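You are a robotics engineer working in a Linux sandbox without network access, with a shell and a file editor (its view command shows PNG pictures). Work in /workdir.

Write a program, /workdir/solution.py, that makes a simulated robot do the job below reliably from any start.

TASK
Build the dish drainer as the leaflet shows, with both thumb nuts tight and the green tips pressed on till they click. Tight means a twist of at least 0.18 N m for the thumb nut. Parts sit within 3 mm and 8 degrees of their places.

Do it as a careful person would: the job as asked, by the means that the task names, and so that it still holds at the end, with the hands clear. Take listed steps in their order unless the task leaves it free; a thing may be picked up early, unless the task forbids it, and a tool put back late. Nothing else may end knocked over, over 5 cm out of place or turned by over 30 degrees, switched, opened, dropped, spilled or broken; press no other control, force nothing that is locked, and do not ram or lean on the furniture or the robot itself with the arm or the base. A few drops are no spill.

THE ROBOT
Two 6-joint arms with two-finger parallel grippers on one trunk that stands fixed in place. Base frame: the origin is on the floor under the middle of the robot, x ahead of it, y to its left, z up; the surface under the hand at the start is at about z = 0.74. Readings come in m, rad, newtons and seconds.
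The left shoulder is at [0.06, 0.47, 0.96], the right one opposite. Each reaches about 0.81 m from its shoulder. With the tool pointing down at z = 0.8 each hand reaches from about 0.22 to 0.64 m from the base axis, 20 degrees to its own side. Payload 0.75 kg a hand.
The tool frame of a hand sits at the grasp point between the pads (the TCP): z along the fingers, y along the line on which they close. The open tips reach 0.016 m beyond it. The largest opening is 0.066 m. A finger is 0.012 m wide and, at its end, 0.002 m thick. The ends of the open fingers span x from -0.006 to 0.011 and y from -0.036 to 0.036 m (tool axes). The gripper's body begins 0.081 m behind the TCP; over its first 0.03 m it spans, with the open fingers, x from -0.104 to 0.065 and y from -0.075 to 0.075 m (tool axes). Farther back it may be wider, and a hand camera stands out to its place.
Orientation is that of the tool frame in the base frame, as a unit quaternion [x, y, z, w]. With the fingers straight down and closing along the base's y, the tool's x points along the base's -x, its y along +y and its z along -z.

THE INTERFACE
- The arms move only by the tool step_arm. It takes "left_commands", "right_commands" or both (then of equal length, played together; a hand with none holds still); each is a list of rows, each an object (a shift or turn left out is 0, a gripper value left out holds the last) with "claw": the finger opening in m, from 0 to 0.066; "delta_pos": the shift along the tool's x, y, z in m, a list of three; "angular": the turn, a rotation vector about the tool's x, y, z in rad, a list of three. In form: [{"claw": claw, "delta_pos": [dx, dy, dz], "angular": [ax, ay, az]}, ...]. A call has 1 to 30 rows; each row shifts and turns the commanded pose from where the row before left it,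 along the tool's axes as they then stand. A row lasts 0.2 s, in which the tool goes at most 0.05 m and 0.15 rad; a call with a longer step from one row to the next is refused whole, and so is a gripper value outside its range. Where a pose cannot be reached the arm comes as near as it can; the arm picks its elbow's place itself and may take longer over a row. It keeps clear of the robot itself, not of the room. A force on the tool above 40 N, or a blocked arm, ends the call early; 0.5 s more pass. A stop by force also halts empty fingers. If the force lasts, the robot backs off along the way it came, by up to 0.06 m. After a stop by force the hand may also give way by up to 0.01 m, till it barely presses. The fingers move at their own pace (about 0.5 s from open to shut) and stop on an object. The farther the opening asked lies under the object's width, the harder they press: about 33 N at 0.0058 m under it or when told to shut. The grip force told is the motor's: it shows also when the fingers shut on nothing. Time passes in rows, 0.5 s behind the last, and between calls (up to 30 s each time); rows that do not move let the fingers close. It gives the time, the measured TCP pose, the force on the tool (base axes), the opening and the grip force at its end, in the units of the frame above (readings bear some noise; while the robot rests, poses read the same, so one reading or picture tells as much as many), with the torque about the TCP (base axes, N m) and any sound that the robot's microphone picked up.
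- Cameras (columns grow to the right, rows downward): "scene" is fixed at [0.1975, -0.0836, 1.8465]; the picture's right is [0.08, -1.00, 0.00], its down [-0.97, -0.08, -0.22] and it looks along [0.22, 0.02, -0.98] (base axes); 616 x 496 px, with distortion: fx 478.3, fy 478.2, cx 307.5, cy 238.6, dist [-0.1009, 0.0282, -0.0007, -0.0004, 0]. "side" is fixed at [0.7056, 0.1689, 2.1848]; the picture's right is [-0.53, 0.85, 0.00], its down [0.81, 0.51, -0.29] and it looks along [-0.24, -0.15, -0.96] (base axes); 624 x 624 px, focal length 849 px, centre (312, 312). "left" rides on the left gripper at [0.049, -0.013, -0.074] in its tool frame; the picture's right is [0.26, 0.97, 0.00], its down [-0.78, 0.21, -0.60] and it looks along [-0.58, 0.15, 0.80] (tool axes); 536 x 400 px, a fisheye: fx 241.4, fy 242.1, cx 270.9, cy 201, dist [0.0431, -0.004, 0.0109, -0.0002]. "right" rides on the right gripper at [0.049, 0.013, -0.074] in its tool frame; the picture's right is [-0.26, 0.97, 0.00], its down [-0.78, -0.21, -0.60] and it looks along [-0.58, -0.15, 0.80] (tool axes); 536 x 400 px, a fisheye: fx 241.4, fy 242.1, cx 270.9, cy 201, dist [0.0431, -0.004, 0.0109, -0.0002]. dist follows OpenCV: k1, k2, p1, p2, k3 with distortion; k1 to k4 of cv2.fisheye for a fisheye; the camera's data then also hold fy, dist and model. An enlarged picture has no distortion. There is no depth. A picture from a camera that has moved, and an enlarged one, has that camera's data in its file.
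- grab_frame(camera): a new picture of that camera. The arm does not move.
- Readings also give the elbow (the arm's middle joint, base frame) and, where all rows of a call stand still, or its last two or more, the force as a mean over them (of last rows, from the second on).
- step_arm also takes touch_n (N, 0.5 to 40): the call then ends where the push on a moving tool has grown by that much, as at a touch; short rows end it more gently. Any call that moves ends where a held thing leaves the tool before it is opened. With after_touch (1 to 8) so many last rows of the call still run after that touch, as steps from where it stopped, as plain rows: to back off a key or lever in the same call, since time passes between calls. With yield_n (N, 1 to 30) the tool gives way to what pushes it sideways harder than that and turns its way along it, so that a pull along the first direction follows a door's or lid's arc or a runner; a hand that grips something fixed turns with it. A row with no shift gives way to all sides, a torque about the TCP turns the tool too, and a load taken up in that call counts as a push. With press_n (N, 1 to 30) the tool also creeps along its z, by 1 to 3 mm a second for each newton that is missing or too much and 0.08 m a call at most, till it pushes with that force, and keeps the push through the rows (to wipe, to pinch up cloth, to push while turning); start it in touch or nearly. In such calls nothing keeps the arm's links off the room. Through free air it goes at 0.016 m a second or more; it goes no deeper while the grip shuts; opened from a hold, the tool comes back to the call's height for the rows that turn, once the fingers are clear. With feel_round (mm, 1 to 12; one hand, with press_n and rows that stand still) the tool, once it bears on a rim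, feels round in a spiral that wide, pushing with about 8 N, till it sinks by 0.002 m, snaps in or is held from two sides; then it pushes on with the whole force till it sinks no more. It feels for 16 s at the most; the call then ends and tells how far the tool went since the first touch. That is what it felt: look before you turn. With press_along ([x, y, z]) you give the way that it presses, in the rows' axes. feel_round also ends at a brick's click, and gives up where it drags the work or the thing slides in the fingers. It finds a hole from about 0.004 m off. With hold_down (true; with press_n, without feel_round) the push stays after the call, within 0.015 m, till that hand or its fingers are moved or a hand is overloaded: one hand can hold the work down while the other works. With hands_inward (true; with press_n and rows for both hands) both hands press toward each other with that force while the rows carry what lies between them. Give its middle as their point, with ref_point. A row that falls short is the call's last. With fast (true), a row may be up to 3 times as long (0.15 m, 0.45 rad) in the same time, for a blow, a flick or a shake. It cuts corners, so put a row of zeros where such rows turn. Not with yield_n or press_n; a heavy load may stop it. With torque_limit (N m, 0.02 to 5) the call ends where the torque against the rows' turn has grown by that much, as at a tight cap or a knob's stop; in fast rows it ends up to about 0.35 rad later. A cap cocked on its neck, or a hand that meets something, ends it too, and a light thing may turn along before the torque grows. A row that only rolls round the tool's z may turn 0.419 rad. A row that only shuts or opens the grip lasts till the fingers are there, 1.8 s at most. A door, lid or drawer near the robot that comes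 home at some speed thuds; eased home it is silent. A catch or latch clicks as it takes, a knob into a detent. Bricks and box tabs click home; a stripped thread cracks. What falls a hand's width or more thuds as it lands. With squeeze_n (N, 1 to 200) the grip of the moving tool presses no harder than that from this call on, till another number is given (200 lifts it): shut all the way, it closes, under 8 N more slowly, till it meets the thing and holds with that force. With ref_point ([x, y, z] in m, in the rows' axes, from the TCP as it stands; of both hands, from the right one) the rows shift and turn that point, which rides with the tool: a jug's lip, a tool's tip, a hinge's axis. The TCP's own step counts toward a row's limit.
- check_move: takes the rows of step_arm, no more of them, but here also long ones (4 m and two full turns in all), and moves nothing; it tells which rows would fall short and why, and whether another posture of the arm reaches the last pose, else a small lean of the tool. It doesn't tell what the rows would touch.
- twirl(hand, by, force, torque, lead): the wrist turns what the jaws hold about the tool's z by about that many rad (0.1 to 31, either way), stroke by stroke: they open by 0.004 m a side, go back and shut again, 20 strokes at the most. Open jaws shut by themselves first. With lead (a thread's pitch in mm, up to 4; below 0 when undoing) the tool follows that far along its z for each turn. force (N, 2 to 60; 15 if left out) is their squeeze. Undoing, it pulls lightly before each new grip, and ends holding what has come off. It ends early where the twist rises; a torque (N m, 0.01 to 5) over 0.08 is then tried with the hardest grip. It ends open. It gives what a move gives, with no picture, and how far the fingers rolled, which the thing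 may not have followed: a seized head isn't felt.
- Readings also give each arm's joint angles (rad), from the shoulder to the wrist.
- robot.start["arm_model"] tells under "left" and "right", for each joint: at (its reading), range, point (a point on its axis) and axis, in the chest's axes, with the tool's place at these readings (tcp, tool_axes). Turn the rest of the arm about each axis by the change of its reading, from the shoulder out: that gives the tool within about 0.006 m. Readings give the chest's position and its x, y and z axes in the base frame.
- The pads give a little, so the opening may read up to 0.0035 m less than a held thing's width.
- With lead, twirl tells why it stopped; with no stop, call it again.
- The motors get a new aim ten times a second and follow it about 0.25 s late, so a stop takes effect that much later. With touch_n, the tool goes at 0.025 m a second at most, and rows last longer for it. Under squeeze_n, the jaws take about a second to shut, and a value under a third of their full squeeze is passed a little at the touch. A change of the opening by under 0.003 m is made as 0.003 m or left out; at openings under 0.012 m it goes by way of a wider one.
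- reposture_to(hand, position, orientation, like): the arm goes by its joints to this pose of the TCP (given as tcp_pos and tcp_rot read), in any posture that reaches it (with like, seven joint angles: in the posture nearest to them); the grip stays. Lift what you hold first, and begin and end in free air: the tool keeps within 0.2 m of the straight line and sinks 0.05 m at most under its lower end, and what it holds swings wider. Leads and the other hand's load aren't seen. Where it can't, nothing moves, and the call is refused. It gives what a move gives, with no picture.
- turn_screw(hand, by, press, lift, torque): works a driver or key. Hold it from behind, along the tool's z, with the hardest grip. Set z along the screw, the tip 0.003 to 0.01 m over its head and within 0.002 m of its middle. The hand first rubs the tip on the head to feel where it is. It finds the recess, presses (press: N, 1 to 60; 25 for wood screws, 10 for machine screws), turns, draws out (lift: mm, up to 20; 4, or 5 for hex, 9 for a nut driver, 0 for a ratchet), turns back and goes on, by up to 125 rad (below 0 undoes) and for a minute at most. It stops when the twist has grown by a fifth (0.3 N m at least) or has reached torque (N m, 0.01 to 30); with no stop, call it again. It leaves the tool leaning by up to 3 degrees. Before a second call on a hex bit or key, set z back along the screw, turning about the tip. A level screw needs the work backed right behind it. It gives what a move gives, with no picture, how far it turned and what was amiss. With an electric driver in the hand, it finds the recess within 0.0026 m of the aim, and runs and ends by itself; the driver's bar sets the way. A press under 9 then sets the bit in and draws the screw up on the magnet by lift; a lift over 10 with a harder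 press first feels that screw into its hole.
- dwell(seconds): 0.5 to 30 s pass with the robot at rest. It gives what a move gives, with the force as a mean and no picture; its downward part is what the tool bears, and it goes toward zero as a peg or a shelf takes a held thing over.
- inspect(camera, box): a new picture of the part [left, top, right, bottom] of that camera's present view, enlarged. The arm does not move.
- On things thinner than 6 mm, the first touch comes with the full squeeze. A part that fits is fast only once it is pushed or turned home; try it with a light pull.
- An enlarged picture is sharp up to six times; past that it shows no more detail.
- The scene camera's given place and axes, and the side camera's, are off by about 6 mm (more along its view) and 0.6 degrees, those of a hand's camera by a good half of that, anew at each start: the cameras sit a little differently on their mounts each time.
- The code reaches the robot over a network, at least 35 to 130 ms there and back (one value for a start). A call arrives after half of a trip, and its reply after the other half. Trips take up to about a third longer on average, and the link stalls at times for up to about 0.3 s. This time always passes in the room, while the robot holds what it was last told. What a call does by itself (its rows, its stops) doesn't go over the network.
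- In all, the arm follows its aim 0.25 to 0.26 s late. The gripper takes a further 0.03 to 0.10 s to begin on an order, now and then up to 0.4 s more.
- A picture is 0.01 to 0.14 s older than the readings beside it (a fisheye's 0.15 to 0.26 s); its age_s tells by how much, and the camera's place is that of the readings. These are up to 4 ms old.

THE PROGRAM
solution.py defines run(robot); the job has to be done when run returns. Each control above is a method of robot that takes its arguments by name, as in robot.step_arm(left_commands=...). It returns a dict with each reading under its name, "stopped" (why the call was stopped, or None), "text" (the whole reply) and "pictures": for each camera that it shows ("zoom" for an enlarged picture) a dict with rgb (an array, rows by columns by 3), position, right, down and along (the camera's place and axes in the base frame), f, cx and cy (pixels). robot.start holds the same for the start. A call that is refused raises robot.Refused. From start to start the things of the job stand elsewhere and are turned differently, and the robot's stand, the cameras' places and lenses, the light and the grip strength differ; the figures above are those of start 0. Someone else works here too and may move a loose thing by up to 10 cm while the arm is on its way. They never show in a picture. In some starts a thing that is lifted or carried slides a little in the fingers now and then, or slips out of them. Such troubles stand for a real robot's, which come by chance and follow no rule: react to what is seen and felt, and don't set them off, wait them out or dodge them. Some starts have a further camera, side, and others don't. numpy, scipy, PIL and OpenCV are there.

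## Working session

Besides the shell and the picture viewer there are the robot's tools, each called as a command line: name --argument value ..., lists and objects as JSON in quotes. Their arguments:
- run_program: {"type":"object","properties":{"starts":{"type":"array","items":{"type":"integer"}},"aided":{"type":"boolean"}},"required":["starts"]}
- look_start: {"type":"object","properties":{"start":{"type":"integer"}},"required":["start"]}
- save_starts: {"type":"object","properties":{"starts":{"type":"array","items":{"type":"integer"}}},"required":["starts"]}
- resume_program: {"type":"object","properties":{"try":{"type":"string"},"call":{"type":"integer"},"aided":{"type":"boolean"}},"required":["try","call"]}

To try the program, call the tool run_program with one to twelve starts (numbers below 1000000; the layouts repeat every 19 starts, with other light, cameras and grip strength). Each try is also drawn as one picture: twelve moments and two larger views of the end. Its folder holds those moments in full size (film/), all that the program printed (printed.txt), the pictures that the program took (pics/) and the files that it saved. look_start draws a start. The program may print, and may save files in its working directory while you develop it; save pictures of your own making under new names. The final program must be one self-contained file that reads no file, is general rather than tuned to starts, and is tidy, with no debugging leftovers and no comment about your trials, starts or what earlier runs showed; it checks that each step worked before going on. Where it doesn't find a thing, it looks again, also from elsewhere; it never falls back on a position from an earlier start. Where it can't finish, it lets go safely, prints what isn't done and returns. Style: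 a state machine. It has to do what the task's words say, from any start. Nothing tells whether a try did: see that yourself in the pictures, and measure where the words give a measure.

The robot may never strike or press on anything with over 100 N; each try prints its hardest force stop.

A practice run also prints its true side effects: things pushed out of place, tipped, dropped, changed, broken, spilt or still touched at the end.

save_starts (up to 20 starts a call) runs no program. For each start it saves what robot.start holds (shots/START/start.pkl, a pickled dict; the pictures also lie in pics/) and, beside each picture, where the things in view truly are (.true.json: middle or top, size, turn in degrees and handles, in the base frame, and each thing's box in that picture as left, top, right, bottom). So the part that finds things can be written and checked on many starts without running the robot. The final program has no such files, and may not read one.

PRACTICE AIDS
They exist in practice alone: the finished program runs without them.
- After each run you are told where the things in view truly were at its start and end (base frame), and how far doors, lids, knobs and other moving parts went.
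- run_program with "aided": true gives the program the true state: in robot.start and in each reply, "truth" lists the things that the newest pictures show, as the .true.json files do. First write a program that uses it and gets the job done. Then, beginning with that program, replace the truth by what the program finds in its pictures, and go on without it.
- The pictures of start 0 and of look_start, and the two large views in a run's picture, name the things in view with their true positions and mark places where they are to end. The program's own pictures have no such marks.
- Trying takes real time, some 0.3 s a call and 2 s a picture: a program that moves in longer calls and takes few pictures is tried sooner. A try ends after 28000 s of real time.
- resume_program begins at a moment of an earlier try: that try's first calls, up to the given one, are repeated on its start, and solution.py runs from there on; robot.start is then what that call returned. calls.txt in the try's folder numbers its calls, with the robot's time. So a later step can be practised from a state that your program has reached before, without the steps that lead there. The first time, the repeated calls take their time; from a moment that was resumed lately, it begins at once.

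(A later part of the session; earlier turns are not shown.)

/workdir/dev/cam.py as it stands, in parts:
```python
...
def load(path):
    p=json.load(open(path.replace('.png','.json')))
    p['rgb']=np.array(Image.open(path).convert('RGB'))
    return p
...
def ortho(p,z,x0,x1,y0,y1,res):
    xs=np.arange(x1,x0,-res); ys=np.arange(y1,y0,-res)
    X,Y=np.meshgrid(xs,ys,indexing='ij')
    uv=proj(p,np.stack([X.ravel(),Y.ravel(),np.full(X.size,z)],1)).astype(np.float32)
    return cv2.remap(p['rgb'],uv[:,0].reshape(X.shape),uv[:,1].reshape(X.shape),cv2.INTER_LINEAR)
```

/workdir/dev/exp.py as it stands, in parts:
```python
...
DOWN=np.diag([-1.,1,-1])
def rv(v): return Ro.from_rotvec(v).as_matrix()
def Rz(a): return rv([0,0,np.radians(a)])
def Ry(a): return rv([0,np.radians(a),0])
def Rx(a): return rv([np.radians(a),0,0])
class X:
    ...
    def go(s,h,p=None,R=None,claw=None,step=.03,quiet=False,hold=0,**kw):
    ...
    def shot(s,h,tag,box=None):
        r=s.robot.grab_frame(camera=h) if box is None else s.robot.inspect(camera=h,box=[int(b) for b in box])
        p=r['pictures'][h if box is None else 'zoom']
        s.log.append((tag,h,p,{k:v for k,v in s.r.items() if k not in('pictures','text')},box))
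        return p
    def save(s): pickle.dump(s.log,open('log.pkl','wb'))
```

View /workdir/pics/m.png

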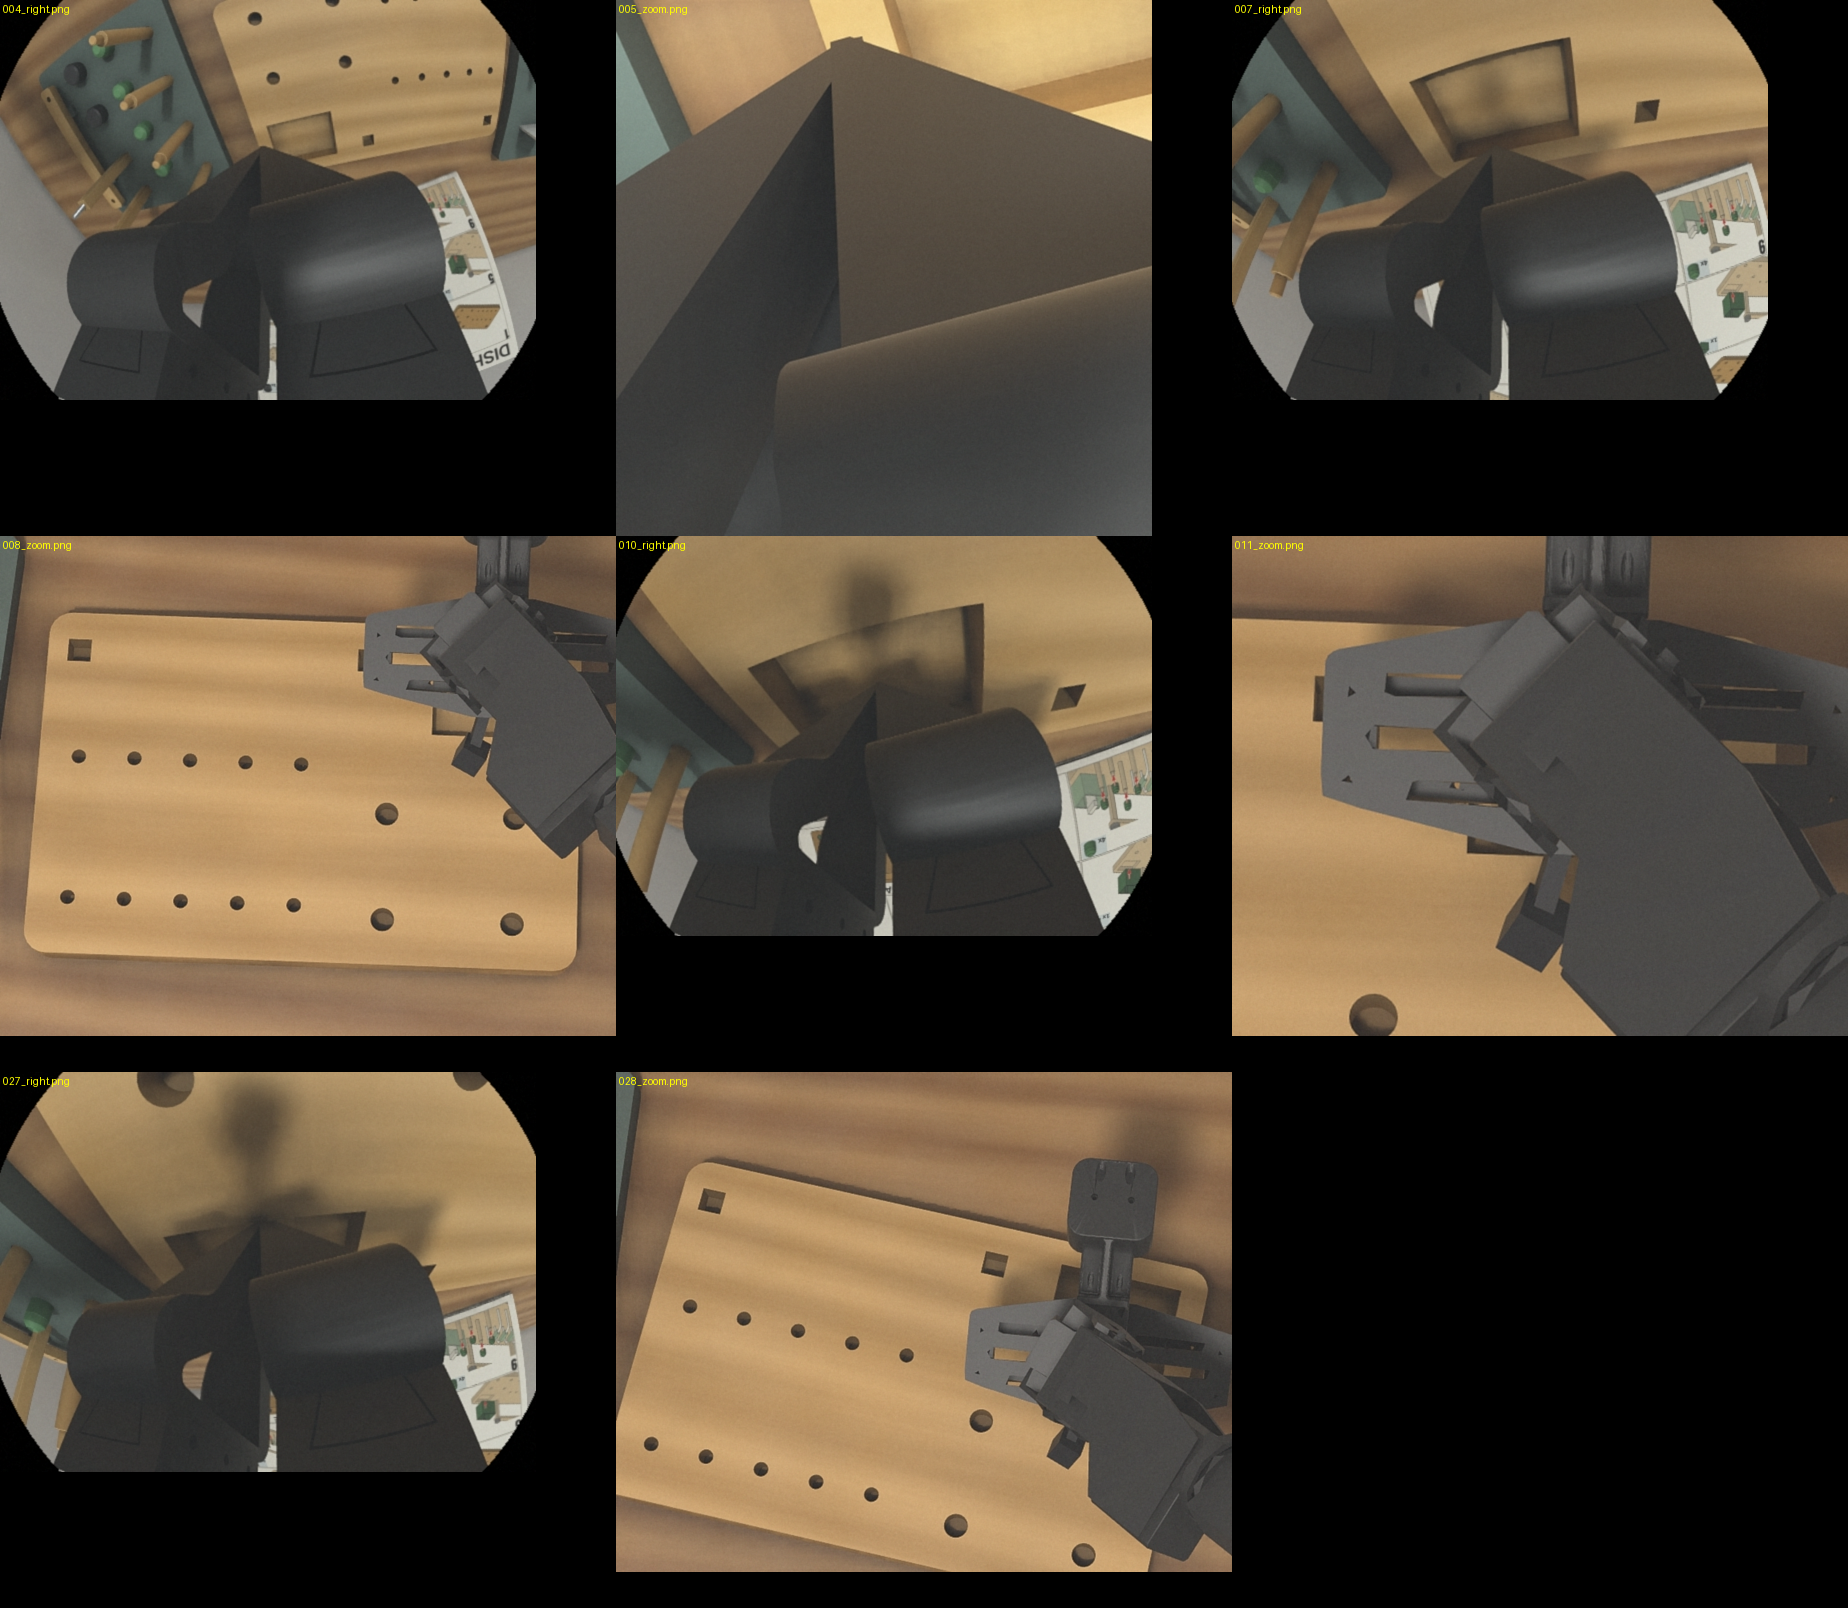

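```bash
cd /workdir; cat runs/003_start0/pics/028_zoom.json runs/003_start0/pics/027_right.json runs/003_start0/pics/029_zoom.json; echo; cat > dev/o2.py <<'E'
import sys; sys.path.insert(0,'dev')
from cam import *
from scipy import ndimage as ni
p=load('runs/003_start0/pics/045_zoom.png')
res=.0002
im=ortho(p,.765,.31,.60,-.19,.2,res)
Image.fromarray(im).resize((im.shape[1]*2//3,im.shape[0]*2//3)).save('pics/m.png')
g=im[...,0].astype(float)
bg=cv2.medianBlur(im[...,0],201).astype(float)
m=g<bg*.8
lab,n=ni.label(m)
pts=[]
for i in range(1,n+1):
    mm=ni.binary_fill_holes(lab==i); a=mm.sum()
    if 800<a<8000:
        c=ni.center_of_mass(mm); pts.append((.60-c[0]*res,.2-c[1]*res,np.sqrt(a/np.pi)*2*res,np.sqrt(a)*res))
pts=np.array(pts)
# outline
mm=(g>170)
lab,n=ni.label(mm); k=np.argmax(np.bincount(lab.ravel())[1:])+1
mm=ni.binary_fill_holes(lab==k)
c,_=cv2.findContours(mm.astype(np.uint8),cv2.RETR_EXTERNAL,cv2.CHAIN_APPROX_NONE)
r=cv2.minAreaRect(c[0]); print(r,np.array(r[1])*res)
cx,cy=.6-r[0][1]*res,.2-r[0][0]*res
near=pts[(pts[:,2]<.011)&(pts[:,0]<.42)]
a=np.polyfit(near[:,1],near[:,0],1)[0]; a=np.arctan(a); print(np.degrees(a),cx,cy)
u=np.array([-np.sin(a),-np.cos(a)]); v=np.array([np.cos(a),-np.sin(a)])
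for q in pts: d=q[:2]-[cx,cy]; print(np.round(np.array([d@u,d@v,q[2],q[3]])*1e3,1))
E
python3 dev/o2.py
```

```text
{"position": [0.3741, -0.3166, 1.0399], "right": [0.2564, 0.9665, -0.0065], "down": [0.7826, -0.2036, 0.5884], "along": [0.5673, -0.1559, -0.8085], "f": 539.7, "cx": 276.5, "cy": 471.3, "age_s": 0.179}{"position": [0.3742, -0.3166, 1.0399], "right": [0.2562, 0.9666, -0.0067], "down": [0.7828, -0.2034, 0.5881], "along": [0.5671, -0.1559, -0.8087], "f": 241.4, "cx": 270.9, "cy": 201.0, "fy": 242.1, "dist": [0.0431, -0.004, 0.0109, -0.0002], "model": "fisheye", "age_s": 0.172}{"position": [0.374, -0.3166, 1.0399], "right": [0.2564, 0.9665, -0.0065], "down": [0.7826, -0.2036, 0.5884], "along": [0.5673, -0.1559, -0.8085], "f": 250.4, "cx": 536.8, "cy": 536.8, "age_s": 0.162}
((956.5030517578125, 702.543701171875), (1100.5025634765625, 1702.5364990234375), 87.49150848388672) [0.2201 0.3405]
5.323158232029262 0.459491259765625 0.0086993896484375
[23.2 89.1 16.6 14.8]
[-160.4   64.    16.6   14.7]
[-6.9 14.3  9.2  8.2]
[-41.6   9.5   9.2   8.2]
[-76.4   4.8   9.2   8.1]
[-111.2    0.     9.2    8.2]
[-145.9   -4.7    9.2    8.1]
[131.1   2.8  14.7  13. ]
[51.8 -8.1 14.7 13. ]
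[140.2 -63.5  14.7  13. ]
[  5.4 -74.9   9.2   8.1]
[-29.4 -79.7   9.2   8.1]
[ 60.9 -74.4  14.7  13. ]
[-64.1 -84.5   9.1   8.1]
[-98.9 -89.2   9.1   8.1]
[-133.7  -94.     9.2    8.1]
[160.7 -93.4   7.7   6.8]
```

View /workdir/pics/m.png

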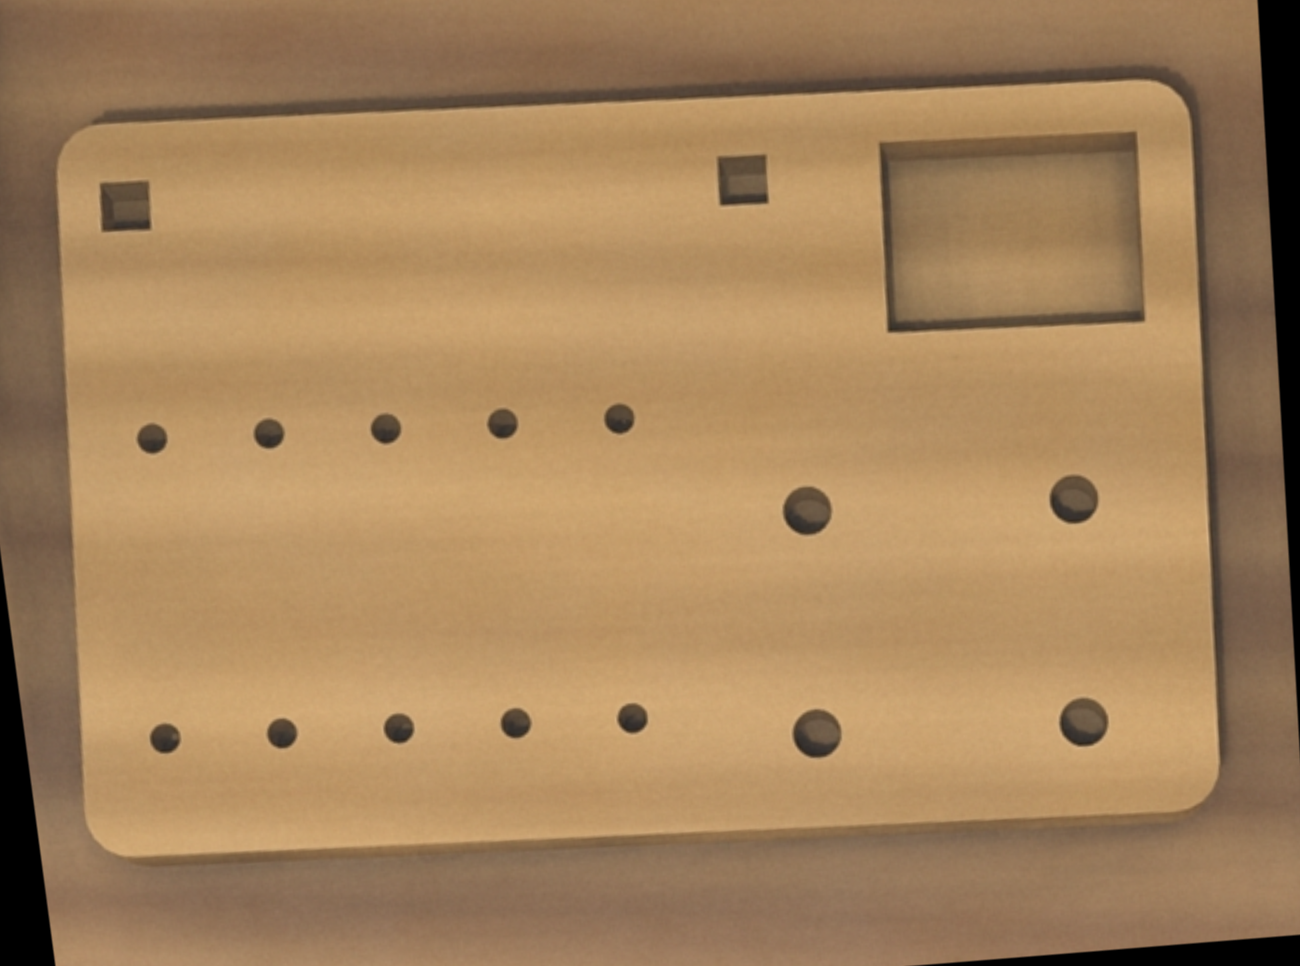

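```bash
cd /workdir; sed -i 's/^a=np.polyfit.*/a=-np.radians(90-r[2])/' dev/o2.py; cat >> dev/o2.py <<'E'
m=(g<bg*.9); 
for name,(px,py) in dict(tl=(880,143),tr=(1137,131),br=(1145,321),bl=(888,332)).items():
    d=np.array([.6-py*1.5*res-cx,.2-px*1.5*res-cy]); print(name,np.round(np.array([d@u,d@v])*1e3,1))
a=ortho(load('runs/003_start0/pics/044_zoom.png'),.76,.31,.63,.17,.47,.0004)
b=ortho(load('runs/003_start0/pics/046_zoom.png'),.76,.29,.61,-.48,-.18,.0004)
Image.fromarray(np.hstack([a[:800],b[:800]])).save('pics/m.png')
E
python3 dev/o2.py
```

```text
((956.5030517578125, 702.543701171875), (1100.5025634765625, 1702.5364990234375), 87.49150848388672) [0.2201 0.3405]
[35.2 85.1 16.6 14.8]
[-150.2   85.2   16.6   14.7]
[-4.9 15.1  9.2  8.2]
[-39.9  15.1   9.2   8.2]
[-75.   15.1   9.2   8.1]
[-110.1   15.2    9.2    8.2]
[-145.2   15.2    9.2    8.1]
[130.3 -15.1  14.7  13. ]
[ 50.2 -15.   14.7  13. ]
[130.3 -82.1  14.7  13. ]
[ -4.9 -75.    9.2   8.1]
[-40.  -74.9   9.2   8.1]
[ 50.2 -82.   14.7  13. ]
[-75.  -74.9   9.1   8.1]
[-110.1  -74.9    9.1    8.1]
[-145.2  -74.9    9.2    8.1]
[ 146.5 -114.4    7.7    6.8]
tl [76.9 94.3]
tr [154.1  94.6]
br [154.   37.5]
bl [76.8 37.6]
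```

View /workdir/pics/m.png

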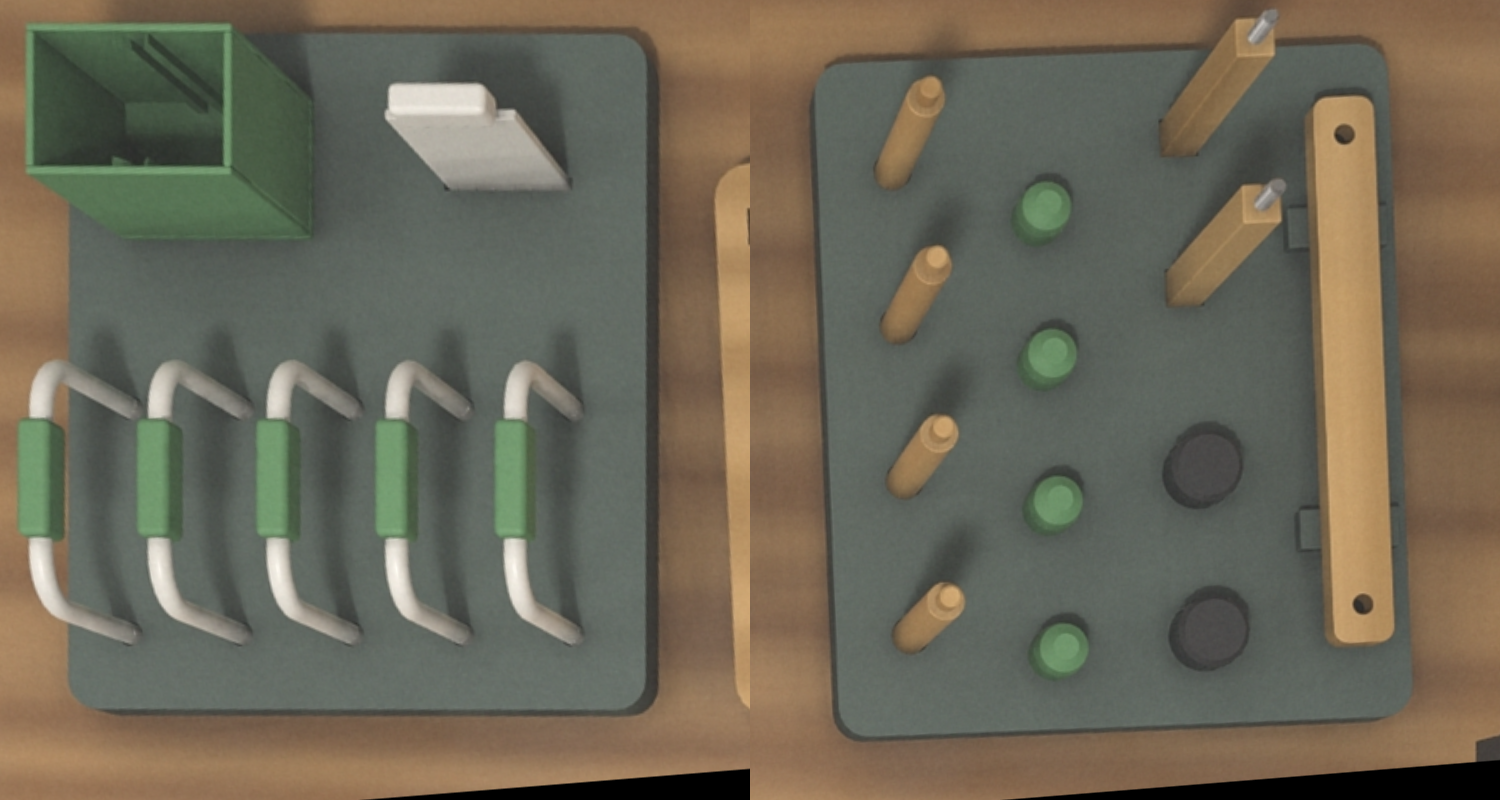

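```bash
cd /workdir; cat > solution.py <<'E'
import sys; sys.path.insert(0,'/workdir/dev')
from exp import *
def run(robot):
    x=X(robot); go=x.go; shot=x.shot
    rng=np.random.default_rng(1)
    for h,o,sg in (('left','right',1),('right','left',-1)):
        go(o,[.3,-sg*.45,1.08],DOWN)
        go(h,[.38,sg*.1,1.0],DOWN,hold=2)
        for i in range(36):
            if i%4==0:
                p=np.array([rng.uniform(.36,.47),sg*rng.uniform(.05,.14),rng.uniform(.86,1.0)])
                R=Rz(rng.uniform(-60,60))@Ry(rng.uniform(-25,5))@Rx(rng.uniform(-10,10))@DOWN
            else:
                p=x.cmd[h][0]+rng.normal(size=3)*.006; R=rv(rng.normal(size=3)*.02)@x.cmd[h][1]
            go(h,p,R,hold=2)
            shot(h,'cal'); x.log[-1]+=(x.cmd[h],)
        go(h,[.38,sg*.1,1.0],DOWN,hold=2)
        for w in (.066,.04,.02,0):
            go(h,claw=w,hold=5); shot(h,'fing'); shot(h,'fingz',[160,100,380,240])
        go(h,claw=.066,hold=3)
    x.save()
E
```

```text
(no output)
```

run_program --starts '[0,1,3]'

```text
start 0: the program ran to its end; ended at 161 s after 176 calls; force stops 0; side effects: none; picture: runs/005_start0/film.png
truly, at the start (base frame, m): dish drainer base middle [0.457, 0.007, 0.752], turned -87.0 degrees; plate hoop middle [0.418, 0.415, 0.793], turned -90.0 degrees; plate hoop middle [0.418, 0.371, 0.793], turned -90.0 degrees; plate hoop middle [0.418, 0.327, 0.793], turned -90.0 degrees; plate hoop middle [0.418, 0.283, 0.793], turned -90.0 degrees; plate hoop middle [0.418, 0.239, 0.793], turned -90.0 degrees; bottle peg middle [0.354, -0.245, 0.801], turned -88.0 degrees; bottle peg middle [0.416, -0.243, 0.801], turned -88.0 degrees; bottle peg middle [0.478, -0.24, 0.801], turned -88.0 degrees; bottle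 peg middle [0.54, -0.238, 0.801], turned -88.0 degrees; rail post middle [0.553, -0.352, 0.818], turned -88.0 degrees; rail post middle [0.493, -0.355, 0.818], turned -88.0 degrees; cloth rail middle [0.456, -0.416, 0.774], turned 2.0 degrees; cutlery cup middle [0.558, 0.38, 0.8], turned -90.0 degrees; cup divider middle [0.555, 0.265, 0.795], turned 0.0 degrees; peg tip middle [0.346, -0.303, 0.771], turned -88.0 degrees
truly, at the end (base frame, m): dish drainer base middle [0.457, 0.007, 0.752], turned -87.0 degrees; plate hoop middle [0.418, 0.415, 0.793], turned -90.0 degrees; plate hoop middle [0.418, 0.371, 0.793], turned -90.0 degrees; plate hoop middle [0.418, 0.327, 0.793], turned -90.0 degrees; plate hoop middle [0.418, 0.283, 0.793], turned -90.0 degrees; plate hoop middle [0.418, 0.239, 0.793], turned -90.0 degrees; bottle peg middle [0.354, -0.245, 0.801], turned -88.0 degrees; bottle peg middle [0.416, -0.243, 0.801], turned -88.0 degrees; bottle peg middle [0.478, -0.24, 0.801], turned -88.0 degrees; bottle peg middle [0.54, -0.238, 0.801], turned -88.0 degrees; rail post middle [0.553, -0.352, 0.818], turned -88.0 degrees; rail post middle [0.493, -0.355, 0.818], turned -88.0 degrees; cloth rail middle [0.456, -0.416, 0.774], turned 2.0 degrees; cutlery cup middle [0.558, 0.38, 0.8], turned -90.0 degrees; cup divider middle [0.555, 0.265, 0.795], turned 0.0 degrees; peg tip middle [0.346, -0.303, 0.771], turned -88.0 degrees
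rr mm [ -7.86  -4.19 -12.62] deg [-0.1   1.84  4.08] F [5.9, 7.2, -1.2] w 0.0659 0.0 None
right 1 t 127.5 at [422.1 -78.4 884. ] err mm [ -8.16  -4.73 -10.4 ] deg [0.1  1.76 4.14] F [4.6, 4.4, -1.1] w 0.0659 0.0 None
right 2 t 129.1 at [424.5 -67.8 921.3] err mm [-8.58 -3.34 -0.57] deg [0.97 0.87 4.67] F [-5.1, -7.0, 0.0] w 0.0659 0.1 None
right 1 t 130.5 at [431.3 -62.8 913.9] err mm [-8.92 -2.61 -0.65] deg [0.63 0.73 4.17] F [-6.7, -6.8, -1.6] w 0.0659 0.1 None
right 1 t 131.9 at [422.3 -66.5 909.1] err mm [ -7.85  -3.09 -13.45] deg [0.13 1.92 4.28] F [6.9, 8.9, -0.2] w 0.0659 0.1 None
right 1 t 133.3 at [428.5 -71.2 921.8] err mm [-7.76 -3.78 -4.  ] deg [0.89 0.94 4.18] F [-5.6, -5.1, -2.1] w 0.0659 0.1 None
right 3 t 135.0 at [ 367.8 -100.1  938.2] err mm [ -3.25  -7.2  -11.33] deg [0.27 1.29 4.4 ] F [5.0, 7.5, 0.1] w 0.0659 0.0 None
right 1 t 136.4 at [362.9 -98.5 942.5] err mm [ -3.64  -9.7  -11.65] deg [0.17 1.73 4.4 ] F [3.0, 3.1, -1.8] w 0.0659 0.0 None
right 1 t 137.8 at [352.3 -95.8 945.5] err mm [ -4.07  -8.13 -10.06] deg [0.59 1.08 4.49] F [5.0, 6.0, -0.7] w 0.0659 0.0 None
right 1 t 139.1 at [ 348.3 -101.9  957.1] err mm [ -4.76 -11.38 -10.38] deg [0.08 1.66 4.15] F [-0.5, -0.2, -3.1] w 0.0659 0.1 None
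right 11 t 142.5 at [356.2 -66.  892.1] err mm [-8.04 -7.75  2.7 ] deg [0.92 0.16 4.03] F [-1.2, -1.8, 0.2] w 0.0659 0.1 None
right 1 t 143.9 at [352.7 -74.6 885.4] err mm [ -9.58  -9.27 -10.31] deg [0.07 1.35 4.26] F [4.9, 6.8, -1.0] w 0.0659 0.1 None
right 1 t 145.3 at [352.5 -76.2 886.9] err mm [-10.51 -10.04  -9.16] deg [0.17 1.18 4.51] F [-0.9, -0.8, -2.7] w 0.0659 0.1 None
right 1 t 146.7 at [351.8 -71.9 891. ] err mm [ -9.11 -11.77  -1.39] deg [0.67 0.67 4.02] F [-3.3, -4.9, 0.1] w 0.0659 0.0 None
right 9 t 149.7 at [ 374.2 -107.5  985.3] err mm [ -5.8  -7.5 -14.7] deg [0.   1.72 4.7 ] F [1.3, 0.3, -2.5] w 0.0659 0.1 None
right 1 t 151.5 at [ 374.3 -107.2  986.2] err mm [ -5.7  -7.2 -13.8] deg [0.11 1.6  4.7 ] F [2.5, 2.0, -2.6] w 0.0659 0.0 None
right 1 t 153.8 at [ 374.8 -107.8  988.5] err mm [ -5.2  -7.8 -11.5] deg [0.11 1.6  4.47] F [-1.0, -0.2, -2.9] w 0.04 0.0 None
right 1 t 156.1 at [ 375.1 -107.3  989.7] err mm [ -4.9  -7.3 -10.3] deg [0.23 1.49 4.36] F [-0.1, -0.5, -2.7] w 0.0202 0.0 None
right 1 t 158.4 at [ 375.1 -107.4  990.2] err mm [-4.9 -7.4 -9.8] deg [0.23 1.49 4.36] F [4.3, 5.3, 1.0] w 0.0 25.7 None
right 1 t 160.6 at [ 375.3 -107.3  990.4] err mm [-4.7 -7.3 -9.6] deg [0.34 1.38 4.24] F [4.2, 4.6, 0.5] w 0.0659 0.1 None

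start 1: the program ran to its end; ended at 144 s after 176 calls; force stops 0; side effects: none; picture: runs/005_start1/film.png
truly, at the start (base frame, m): dish drainer base middle [0.4, 0.015, 0.752], turned -92.0 degrees; plate hoop middle [0.368, 0.415, 0.793], turned -90.0 degrees; plate hoop middle [0.368, 0.371, 0.793], turned -90.0 degrees; plate hoop middle [0.368, 0.327, 0.793], turned -90.0 degrees; plate hoop middle [0.368, 0.283, 0.793], turned -90.0 degrees; plate hoop middle [0.368, 0.239, 0.793], turned -90.0 degrees; bottle peg middle [0.335, -0.248, 0.801], turned -90.0 degrees; bottle peg middle [0.397, -0.248, 0.801], turned -90.0 degrees; bottle peg middle [0.459, -0.248, 0.801], turned -90.0 degrees; bottle peg middle [0.521, -0.247, 0.801], turned -90.0 degrees; rail post middle [0.53, -0.362, 0.818], turned -90.0 degrees; rail post middle [0.47, -0.363, 0.818], turned -90.0 degrees; cloth rail middle [0.43, -0.423, 0.774], turned 0.0 degrees; cutlery cup middle [0.508, 0.38, 0.8], turned -90.0 degrees; cup divider middle [0.505, 0.265, 0.795], turned 0.0 degrees; peg tip middle [0.325, -0.305, 0.771], turned -90.0 degrees
truly, at the end (base frame, m): dish drainer base middle [0.4, 0.015, 0.752], turned -92.0 degrees; plate hoop middle [0.368, 0.415, 0.793], turned -90.0 degrees; plate hoop middle [0.368, 0.371, 0.793], turned -90.0 degrees; plate hoop middle [0.368, 0.327, 0.793], turned -90.0 degrees; plate hoop middle [0.368, 0.283, 0.793], turned -90.0 degrees; plate hoop middle [0.368, 0.239, 0.793], turned -90.0 degrees; bottle peg middle [0.335, -0.248, 0.801], turned -90.0 degrees; bottle peg middle [0.397, -0.248, 0.801], turned -90.0 degrees; bottle peg middle [0.459, -0.248, 0.801], turned -90.0 degrees; bottle peg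 middle [0.521, -0.247, 0.801], turned -90.0 degrees; rail post middle [0.53, -0.362, 0.818], turned -90.0 degrees; rail post middle [0.47, -0.363, 0.818], turned -90.0 degrees; cloth rail middle [0.43, -0.423, 0.774], turned 0.0 degrees; cutlery cup middle [0.508, 0.38, 0.8], turned -90.0 degrees; cup divider middle [0.505, 0.265, 0.795], turned 0.0 degrees; peg tip middle [0.325, -0.305, 0.771], turned -90.0 degrees
 [ -5.36  -4.39 -12.82] deg [0.17 1.72 4.91] F [6.3, 6.7, -0.5] w 0.0659 0.0 None
right 1 t 114.6 at [425.1 -77.6 883.9] err mm [ -5.16  -3.93 -10.5 ] deg [0.48 1.75 4.98] F [6.4, 5.9, -0.2] w 0.0659 0.1 None
right 2 t 116.0 at [427.  -69.5 919.3] err mm [-6.08 -5.04 -2.57] deg [0.94 1.   5.35] F [-6.6, -6.5, -0.9] w 0.0659 0.1 None
right 1 t 117.2 at [433.1 -63.4 912.8] err mm [-7.12 -3.21 -1.75] deg [0.94 0.84 4.99] F [-6.5, -7.7, -1.5] w 0.0659 0.1 None
right 1 t 118.4 at [425.1 -66.9 908.7] err mm [ -5.05  -3.49 -13.85] deg [0.06 1.96 5.42] F [7.3, 9.9, 0.4] w 0.0659 0.1 None
right 1 t 119.6 at [430.4 -71.7 920.2] err mm [-5.86 -4.28 -5.6 ] deg [0.51 1.22 5.41] F [-4.4, -5.4, -1.6] w 0.0659 0.0 None
right 3 t 121.2 at [ 369.  -100.7  937.8] err mm [ -2.05  -7.8  -11.73] deg [0.21 1.42 5.32] F [6.7, 8.5, -0.3] w 0.0659 0.1 None
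right 1 t 122.4 at [365.1 -99.5 941.2] err mm [ -1.44 -10.7  -12.95] deg [0.1  1.87 5.09] F [4.1, 3.2, -1.6] w 0.0659 0.0 None
right 1 t 123.6 at [355.  -97.8 944.9] err mm [ -1.37 -10.13 -10.66] deg [0.44 1.46 5.06] F [4.7, 6.3, -0.6] w 0.0659 0.3 None
right 1 t 124.8 at [ 350.6 -102.9  955.9] err mm [ -2.46 -12.38 -11.58] deg [-0.11  1.71  4.85] F [-0.7, -0.7, -3.0] w 0.0659 0.1 None
right 11 t 128.0 at [357.  -67.2 892.8] err mm [-7.24 -8.95  3.4 ] deg [0.91 0.45 5.29] F [-0.3, -0.3, 1.7] w 0.0659 0.0 None
right 1 t 129.2 at [354.6 -75.5 885.1] err mm [ -7.68 -10.17 -10.61] deg [-0.07  1.61  4.95] F [6.3, 7.3, -0.5] w 0.0659 0.0 None
right 1 t 130.4 at [355.  -77.  888.1] err mm [ -8.01 -10.84  -7.96] deg [0.04 1.18 5.09] F [-1.5, -1.6, -1.6] w 0.0659 0.1 None
right 1 t 131.6 at [354.4 -72.9 891.1] err mm [ -6.51 -12.77  -1.29] deg [0.8  0.68 4.75] F [-3.9, -5.1, 0.5] w 0.0659 0.1 None
right 9 t 134.4 at [ 378.  -109.9  985.3] err mm [ -2.   -9.9 -14.7] deg [0.   1.72 5.27] F [0.1, 0.2, -3.8] w 0.0659 0.1 None
right 1 t 136.1 at [ 378.4 -109.6  986. ] err mm [ -1.6  -9.6 -14. ] deg [0.11 1.6  5.27] F [1.0, 1.7, -2.2] w 0.0659 0.0 None
right 1 t 138.2 at [ 378.4 -109.6  986.7] err mm [ -1.6  -9.6 -13.3] deg [0.11 1.49 5.04] F [0.4, 1.5, -2.1] w 0.04 0.1 None
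right 1 t 140.2 at [ 378.3 -109.9  989.7] err mm [ -1.7  -9.9 -10.3] deg [0.11 1.6  5.04] F [-1.1, -1.6, -3.0] w 0.0202 0.2 None
right 1 t 142.2 at [ 378.3 -109.9  990.3] err mm [-1.7 -9.9 -9.7] deg [0.11 1.49 5.04] F [-0.9, 0.2, -2.2] w 0.0 25.6 None
right 1 t 144.1 at [ 378.4 -109.8  990.8] err mm [-1.6 -9.8 -9.2] deg [0.11 1.49 5.04] F [0.8, 0.6, -2.0] w 0.0659 0.1 None

start 3: the program ran to its end; ended at 151 s after 176 calls; force stops 0; side effects: none; picture: runs/005_start3/film.png
truly, at the start (base frame, m): dish drainer base middle [0.466, 0.003, 0.752], turned -91.0 degrees; plate hoop middle [0.368, 0.415, 0.793], turned -90.0 degrees; plate hoop middle [0.368, 0.371, 0.793], turned -90.0 degrees; plate hoop middle [0.368, 0.327, 0.793], turned -90.0 degrees; plate hoop middle [0.368, 0.283, 0.793], turned -90.0 degrees; plate hoop middle [0.368, 0.239, 0.793], turned -90.0 degrees; bottle peg middle [0.315, -0.236, 0.801], turned -94.0 degrees; bottle peg middle [0.377, -0.24, 0.801], turned -94.0 degrees; bottle peg middle [0.438, -0.244, 0.801], turned -94.0 degrees; bottle peg middle [0.5, -0.247, 0.801], turned -94.0 degrees; rail post middle [0.502, -0.363, 0.818], turned -94.0 degrees; rail post middle [0.442, -0.359, 0.818], turned -94.0 degrees; cloth rail middle [0.399, -0.416, 0.774], turned -4.0 degrees; cutlery cup middle [0.508, 0.38, 0.8], turned -90.0 degrees; cup divider middle [0.505, 0.265, 0.795], turned 0.0 degrees; peg tip middle [0.301, -0.292, 0.771], turned -94.0 degrees
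truly, at the end (base frame, m): dish drainer base middle [0.466, 0.003, 0.752], turned -91.0 degrees; plate hoop middle [0.368, 0.415, 0.793], turned -90.0 degrees; plate hoop middle [0.368, 0.371, 0.793], turned -90.0 degrees; plate hoop middle [0.368, 0.327, 0.793], turned -90.0 degrees; plate hoop middle [0.368, 0.283, 0.793], turned -90.0 degrees; plate hoop middle [0.368, 0.239, 0.793], turned -90.0 degrees; bottle peg middle [0.315, -0.236, 0.801], turned -94.0 degrees; bottle peg middle [0.377, -0.24, 0.801], turned -94.0 degrees; bottle peg middle [0.438, -0.244, 0.801], turned -94.0 degrees; bottle peg middle [0.5, -0.247, 0.801], turned -94.0 degrees; rail post middle [0.502, -0.363, 0.818], turned -94.0 degrees; rail post middle [0.442, -0.359, 0.818], turned -94.0 degrees; cloth rail middle [0.399, -0.416, 0.774], turned -4.0 degrees; cutlery cup middle [0.508, 0.38, 0.8], turned -90.0 degrees; cup divider middle [0.505, 0.265, 0.795], turned 0.0 degrees; peg tip middle [0.301, -0.292, 0.771], turned -94.0 degrees
[-0.03  1.61  4.55] F [7.2, 7.3, 0.0] w 0.0659 0.0 None
right 1 t 119.5 at [425.6 -77.8 882.5] err mm [ -4.66  -4.13 -11.9 ] deg [-0.05  1.64  4.46] F [6.2, 6.7, -0.7] w 0.0659 0.0 None
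right 2 t 121.0 at [428.4 -68.2 920.7] err mm [-4.68 -3.74 -1.17] deg [0.71 0.66 4.89] F [-6.6, -8.1, -1.5] w 0.0659 0.0 None
right 1 t 122.3 at [433.6 -62.4 913. ] err mm [-6.62 -2.21 -1.55] deg [0.6  0.51 4.64] F [-6.6, -7.9, -1.2] w 0.0659 0.1 None
right 1 t 123.5 at [425.6 -67.3 907.5] err mm [ -4.55  -3.89 -15.05] deg [-0.14  1.6   4.73] F [8.1, 9.4, 0.0] w 0.0659 0.0 None
right 1 t 124.8 at [430.2 -69.8 922.6] err mm [-6.06 -2.38 -3.2 ] deg [0.52 0.98 4.85] F [-4.1, -4.5, -1.9] w 0.0659 0.1 None
right 3 t 126.5 at [ 370.9 -100.3  938. ] err mm [ -0.15  -7.4  -11.53] deg [0.07 1.32 4.99] F [6.6, 7.8, 1.3] w 0.0659 0.1 None
right 1 t 127.7 at [367.  -98.4 941.6] err mm [  0.46  -9.6  -12.55] deg [0.16 1.51 4.86] F [3.9, 5.4, -2.8] w 0.0659 0.0 None
right 1 t 129.0 at [356.  -96.2 944.4] err mm [ -0.37  -8.53 -11.16] deg [0.26 1.02 4.96] F [6.3, 7.3, 0.1] w 0.0659 0.0 None
right 1 t 130.3 at [ 352.1 -102.9  953.8] err mm [ -0.96 -12.38 -13.68] deg [-0.28  1.49  4.4 ] F [-0.4, 0.1, -3.0] w 0.0659 0.0 None
right 11 t 133.5 at [359.5 -66.9 892. ] err mm [-4.74 -8.65  2.6 ] deg [0.56 0.58 4.48] F [-1.1, -3.0, 1.5] w 0.0659 0.1 None
right 1 t 135.0 at [357.1 -74.8 885.1] err mm [ -5.18  -9.47 -10.61] deg [-0.07  1.37  4.68] F [6.3, 7.5, -1.9] w 0.0659 0.0 None
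right 1 t 136.3 at [356.9 -77.1 887.2] err mm [ -6.11 -10.94  -8.86] deg [-0.09  1.39  4.95] F [-1.7, -2.2, -2.8] w 0.0659 0.1 None
right 1 t 137.5 at [356.5 -71.8 891.8] err mm [ -4.41 -11.67  -0.59] deg [0.49 0.52 4.44] F [-4.5, -5.7, -0.3] w 0.0659 0.1 None
right 9 t 140.4 at [ 379.7 -108.   986.3] err mm [ -0.3  -8.  -13.7] deg [-0.23  1.72  5.16] F [-0.1, -0.4, -3.6] w 0.0659 0.1 None
right 1 t 142.2 at [ 379.9 -108.   987.3] err mm [ -0.1  -8.  -12.7] deg [-0.11  1.6   5.16] F [0.0, 0.3, -2.0] w 0.0659 0.1 None
right 1 t 144.3 at [ 380.3 -107.9  988.1] err mm [  0.3  -7.9 -11.9] deg [-0.23  1.49  4.7 ] F [0.3, 0.4, -2.4] w 0.0401 0.0 None
right 1 t 146.7 at [ 380.3 -108.2  988.8] err mm [  0.3  -8.2 -11.2] deg [-0.23  1.49  4.7 ] F [1.2, 0.8, -2.0] w 0.0199 0.0 None
right 1 t 148.8 at [ 380.4 -108.2  989.3] err mm [  0.4  -8.2 -10.7] deg [0.   1.38 4.7 ] F [1.3, 1.8, -0.6] w 0.0 16.5 None
right 1 t 150.8 at [ 380.3 -107.9  989.7] err mm [  0.3  -7.9 -10.3] deg [0.   1.38 4.7 ] F [2.4, 3.5, -0.4] w 0.0659 0.0 None
```

```bash
cd /workdir; ls -la --time-style=full-iso runs/*/log.pkl;  d=$(ls -d runs/* | tail -1); head -30 $d/printed.txt
```

```text
-rw-r--r-- 1 agent agent 15728157 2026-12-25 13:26:43.504368247 +0000 runs/003_start0/log.pkl
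-rw-r--r-- 1 agent agent  6215106 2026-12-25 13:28:46.347051333 +0000 runs/004_start0/log.pkl
-rw-r--r-- 1 agent agent 58495726 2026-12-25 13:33:59.344384176 +0000 runs/005_start0/log.pkl
-rw-r--r-- 1 agent agent 58495696 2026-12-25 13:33:51.768383900 +0000 runs/005_start1/log.pkl
-rw-r--r-- 1 agent agent 58495696 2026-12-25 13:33:53.972383980 +0000 runs/005_start3/log.pkl
right 4 t 1.4 at [ 302.1 -448.8 1080.3] err mm [2.1 1.2 0.3] deg [ 0.23 -0.34 -0.23] F [4.7, 0.5, 2.2] w 0.0659 0.1 None
left 4 t 3.2 at [380.2 101.4 992.4] err mm [ 0.2  1.4 -7.6] deg [0.57 0.69 0.34] F [6.3, -8.1, 1.4] w 0.0659 0.1 None
left 8 t 5.8 at [415.5 134.5 886. ] err mm [-0.8  -1.04  5.82] deg [-1.14 -0.02  0.12] F [-0.1, 1.3, 1.6] w 0.0659 0.1 None
left 1 t 7.0 at [413.6 137.1 884.4] err mm [ 0.52 -1.93  2.03] deg [-0.92  0.19  0.09] F [2.4, -1.7, 0.7] w 0.0659 0.0 None
left 1 t 8.3 at [409.2 135.9 882.6] err mm [ 0.54 -2.15  3.12] deg [-0.88 -0.1  -0.11] F [0.8, -1.8, 0.8] w 0.0659 0.1 None
left 1 t 9.6 at [403.9 136.  881.5] err mm [-0.07 -0.51  1.97] deg [-0.5  -0.19 -0.36] F [-1.7, 3.0, -0.3] w 0.0659 0.1 None
left 11 t 12.8 at [462.4 117.4 923.7] err mm [ -3.38   2.17 -12.07] deg [1.01 1.03 0.27] F [1.6, -1.6, -3.4] w 0.0659 0.1 None
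left 1 t 14.1 at [464.2 127.3 921.5] err mm [-0.85 -0.64 -7.6 ] deg [0.19 0.71 0.28] F [4.6, -5.4, -1.6] w 0.0659 0.1 None
left 1 t 15.4 at [466.3 125.7 921.7] err mm [-2.73  0.85  2.49] deg [-0.21  0.09  0.22] F [-2.6, 3.5, 0.5] w 0.0659 0.0 None
left 1 t 16.6 at [465.3 124.  917.3] err mm [ 0.37 -0.42  3.76] deg [-0.78  0.02  0.06] F [1.3, -1.8, 1.7] w 0.0659 0.0 None
left 9 t 19.5 at [376.7 125.8 950.5] err mm [ 0.43  2.03 -5.16] deg [ 0.25  0.34 -0.04] F [0.7, 0.1, -1.3] w 0.0659 0.1 None
left 1 t 20.8 at [373.4 129.2 942.3] err mm [ 0.14  0.16 -6.93] deg [0.19 0.54 0.23] F [4.9, -8.1, 0.5] w 0.0659 0.0 None
left 1 t 22.0 at [372.4 130.5 944.9] err mm [ 1.02  1.13 -5.97] deg [0.33 0.52 0.18] F [4.5, -6.0, 0.0] w 0.0659 0.2 None
left 1 t 23.3 at [368.1 129.5 950.3] err mm [-0.48 -1.28 -5.12] deg [ 0.37  0.55 -0.3 ] F [2.5, -3.3, -1.3] w 0.0659 0.0 None
left 13 t 26.9 at [456.2  89.2 946. ] err mm [-2.22  1.16  3.47] deg [-0.84 -0.01  0.22] F [-6.6, 6.1, -1.5] w 0.0659 0.0 None
left 1 t 28.2 at [449.6  88.3 939.9] err mm [0.07 0.92 0.04] deg [-0.57  0.42  0.29] F [3.4, -3.6, 1.4] w 0.0659 0.0 None
left 1 t 29.5 at [442.8  94.6 934.4] err mm [ 0.44  1.91 -9.53] deg [0.4  0.92 0.31] F [7.3, -7.3, 0.6] w 0.0659 0.0 None
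left 1 t 30.7 at [442.8  97.  936.2] err mm [-2.37 -0.94 -9.27] deg [ 0.23  1.07 -0.25] F [7.1, -7.2, 0.9] w 0.0659 0.1 None
left 12 t 34.2 at [372.1 108.  906.6] err mm [ 0.45  1.02 -6.66] deg [0.16 0.57 0.36] F [4.8, -6.6, -1.3] w 0.0659 0.0 None
left 1 t 35.5 at [374.2 107.7 917.2] err mm [-2.63  1.47 -0.07] deg [-0.47  0.07  0.46] F [-2.5, 3.0, -0.6] w 0.0659 0.1 None
left 1 t 36.7 at [366.  116.8 910.4] err mm [-1.74  0.05 -6.21] deg [0.1  0.45 0.21] F [5.1, -6.2, -0.4] w 0.0659 0.0 None
left 1 t 38.0 at [369.2 118.9 910.7] err mm [-3.65  1.95 -5.99] deg [0.38 0.5  0.2 ] F [0.2, -0.2, -1.7] w 0.0659 0.0 None
left 6 t 40.2 at [422.1 126.8 951.5] err mm [ -2.42   1.23 -10.21] deg [0.49 1.14 0.18] F [1.9, -0.8, -3.8] w 0.0659 0.0 None
left 1 t 41.5 at [419.2 119.9 958.2] err mm [ 0.69  1.83 -7.04] deg [0.22 0.95 0.12] F [5.2, -6.5, 0.1] w 0.0659 0.0 None
left 1 t 42.8 at [420.9 118.2 959. ] err mm [-0.8   2.56 -7.91] deg [0.31 1.11 0.4 ] F [0.1, -0.6, -1.3] w 0.0659 0.0 None
left 1 t 44.0 at [415.2 115.7 952.9] err mm [-0.8   0.03 -7.26] deg [0.28 0.8  0.24] F [5.1, -6.3, 0.4] w 0.0659 0.1 None
left 7 t 46.5 at [416.3 120.9 907.3] err mm [0.63 0.24 6.  ] deg [-1.01 -0.52 -0.02] F [0.5, -1.0, 2.9] w 0.0659 0.1 None
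left 1 t 47.8 at [408.5 127.8 890.6] err mm [-0.21  2.14 -7.16] deg [0.09 0.85 0.52] F [5.1, -6.1, -1.2] w 0.0659 0.1 None
left 1 t 49.0 at [413.6 120.1 897.6] err mm [-4.88  1.5  -1.12] deg [0.07 0.43 0.09] F [-2.0, 2.4, -0.1] w 0.0659 0.1 None
left 1 t 50.3 at [415.8 116.5 902.9] err mm [-1.26  1.67  2.79] deg [-0.64  0.11  0.45] F [-3.8, 4.8, -0.2] w 0.0659 0.0 None
```

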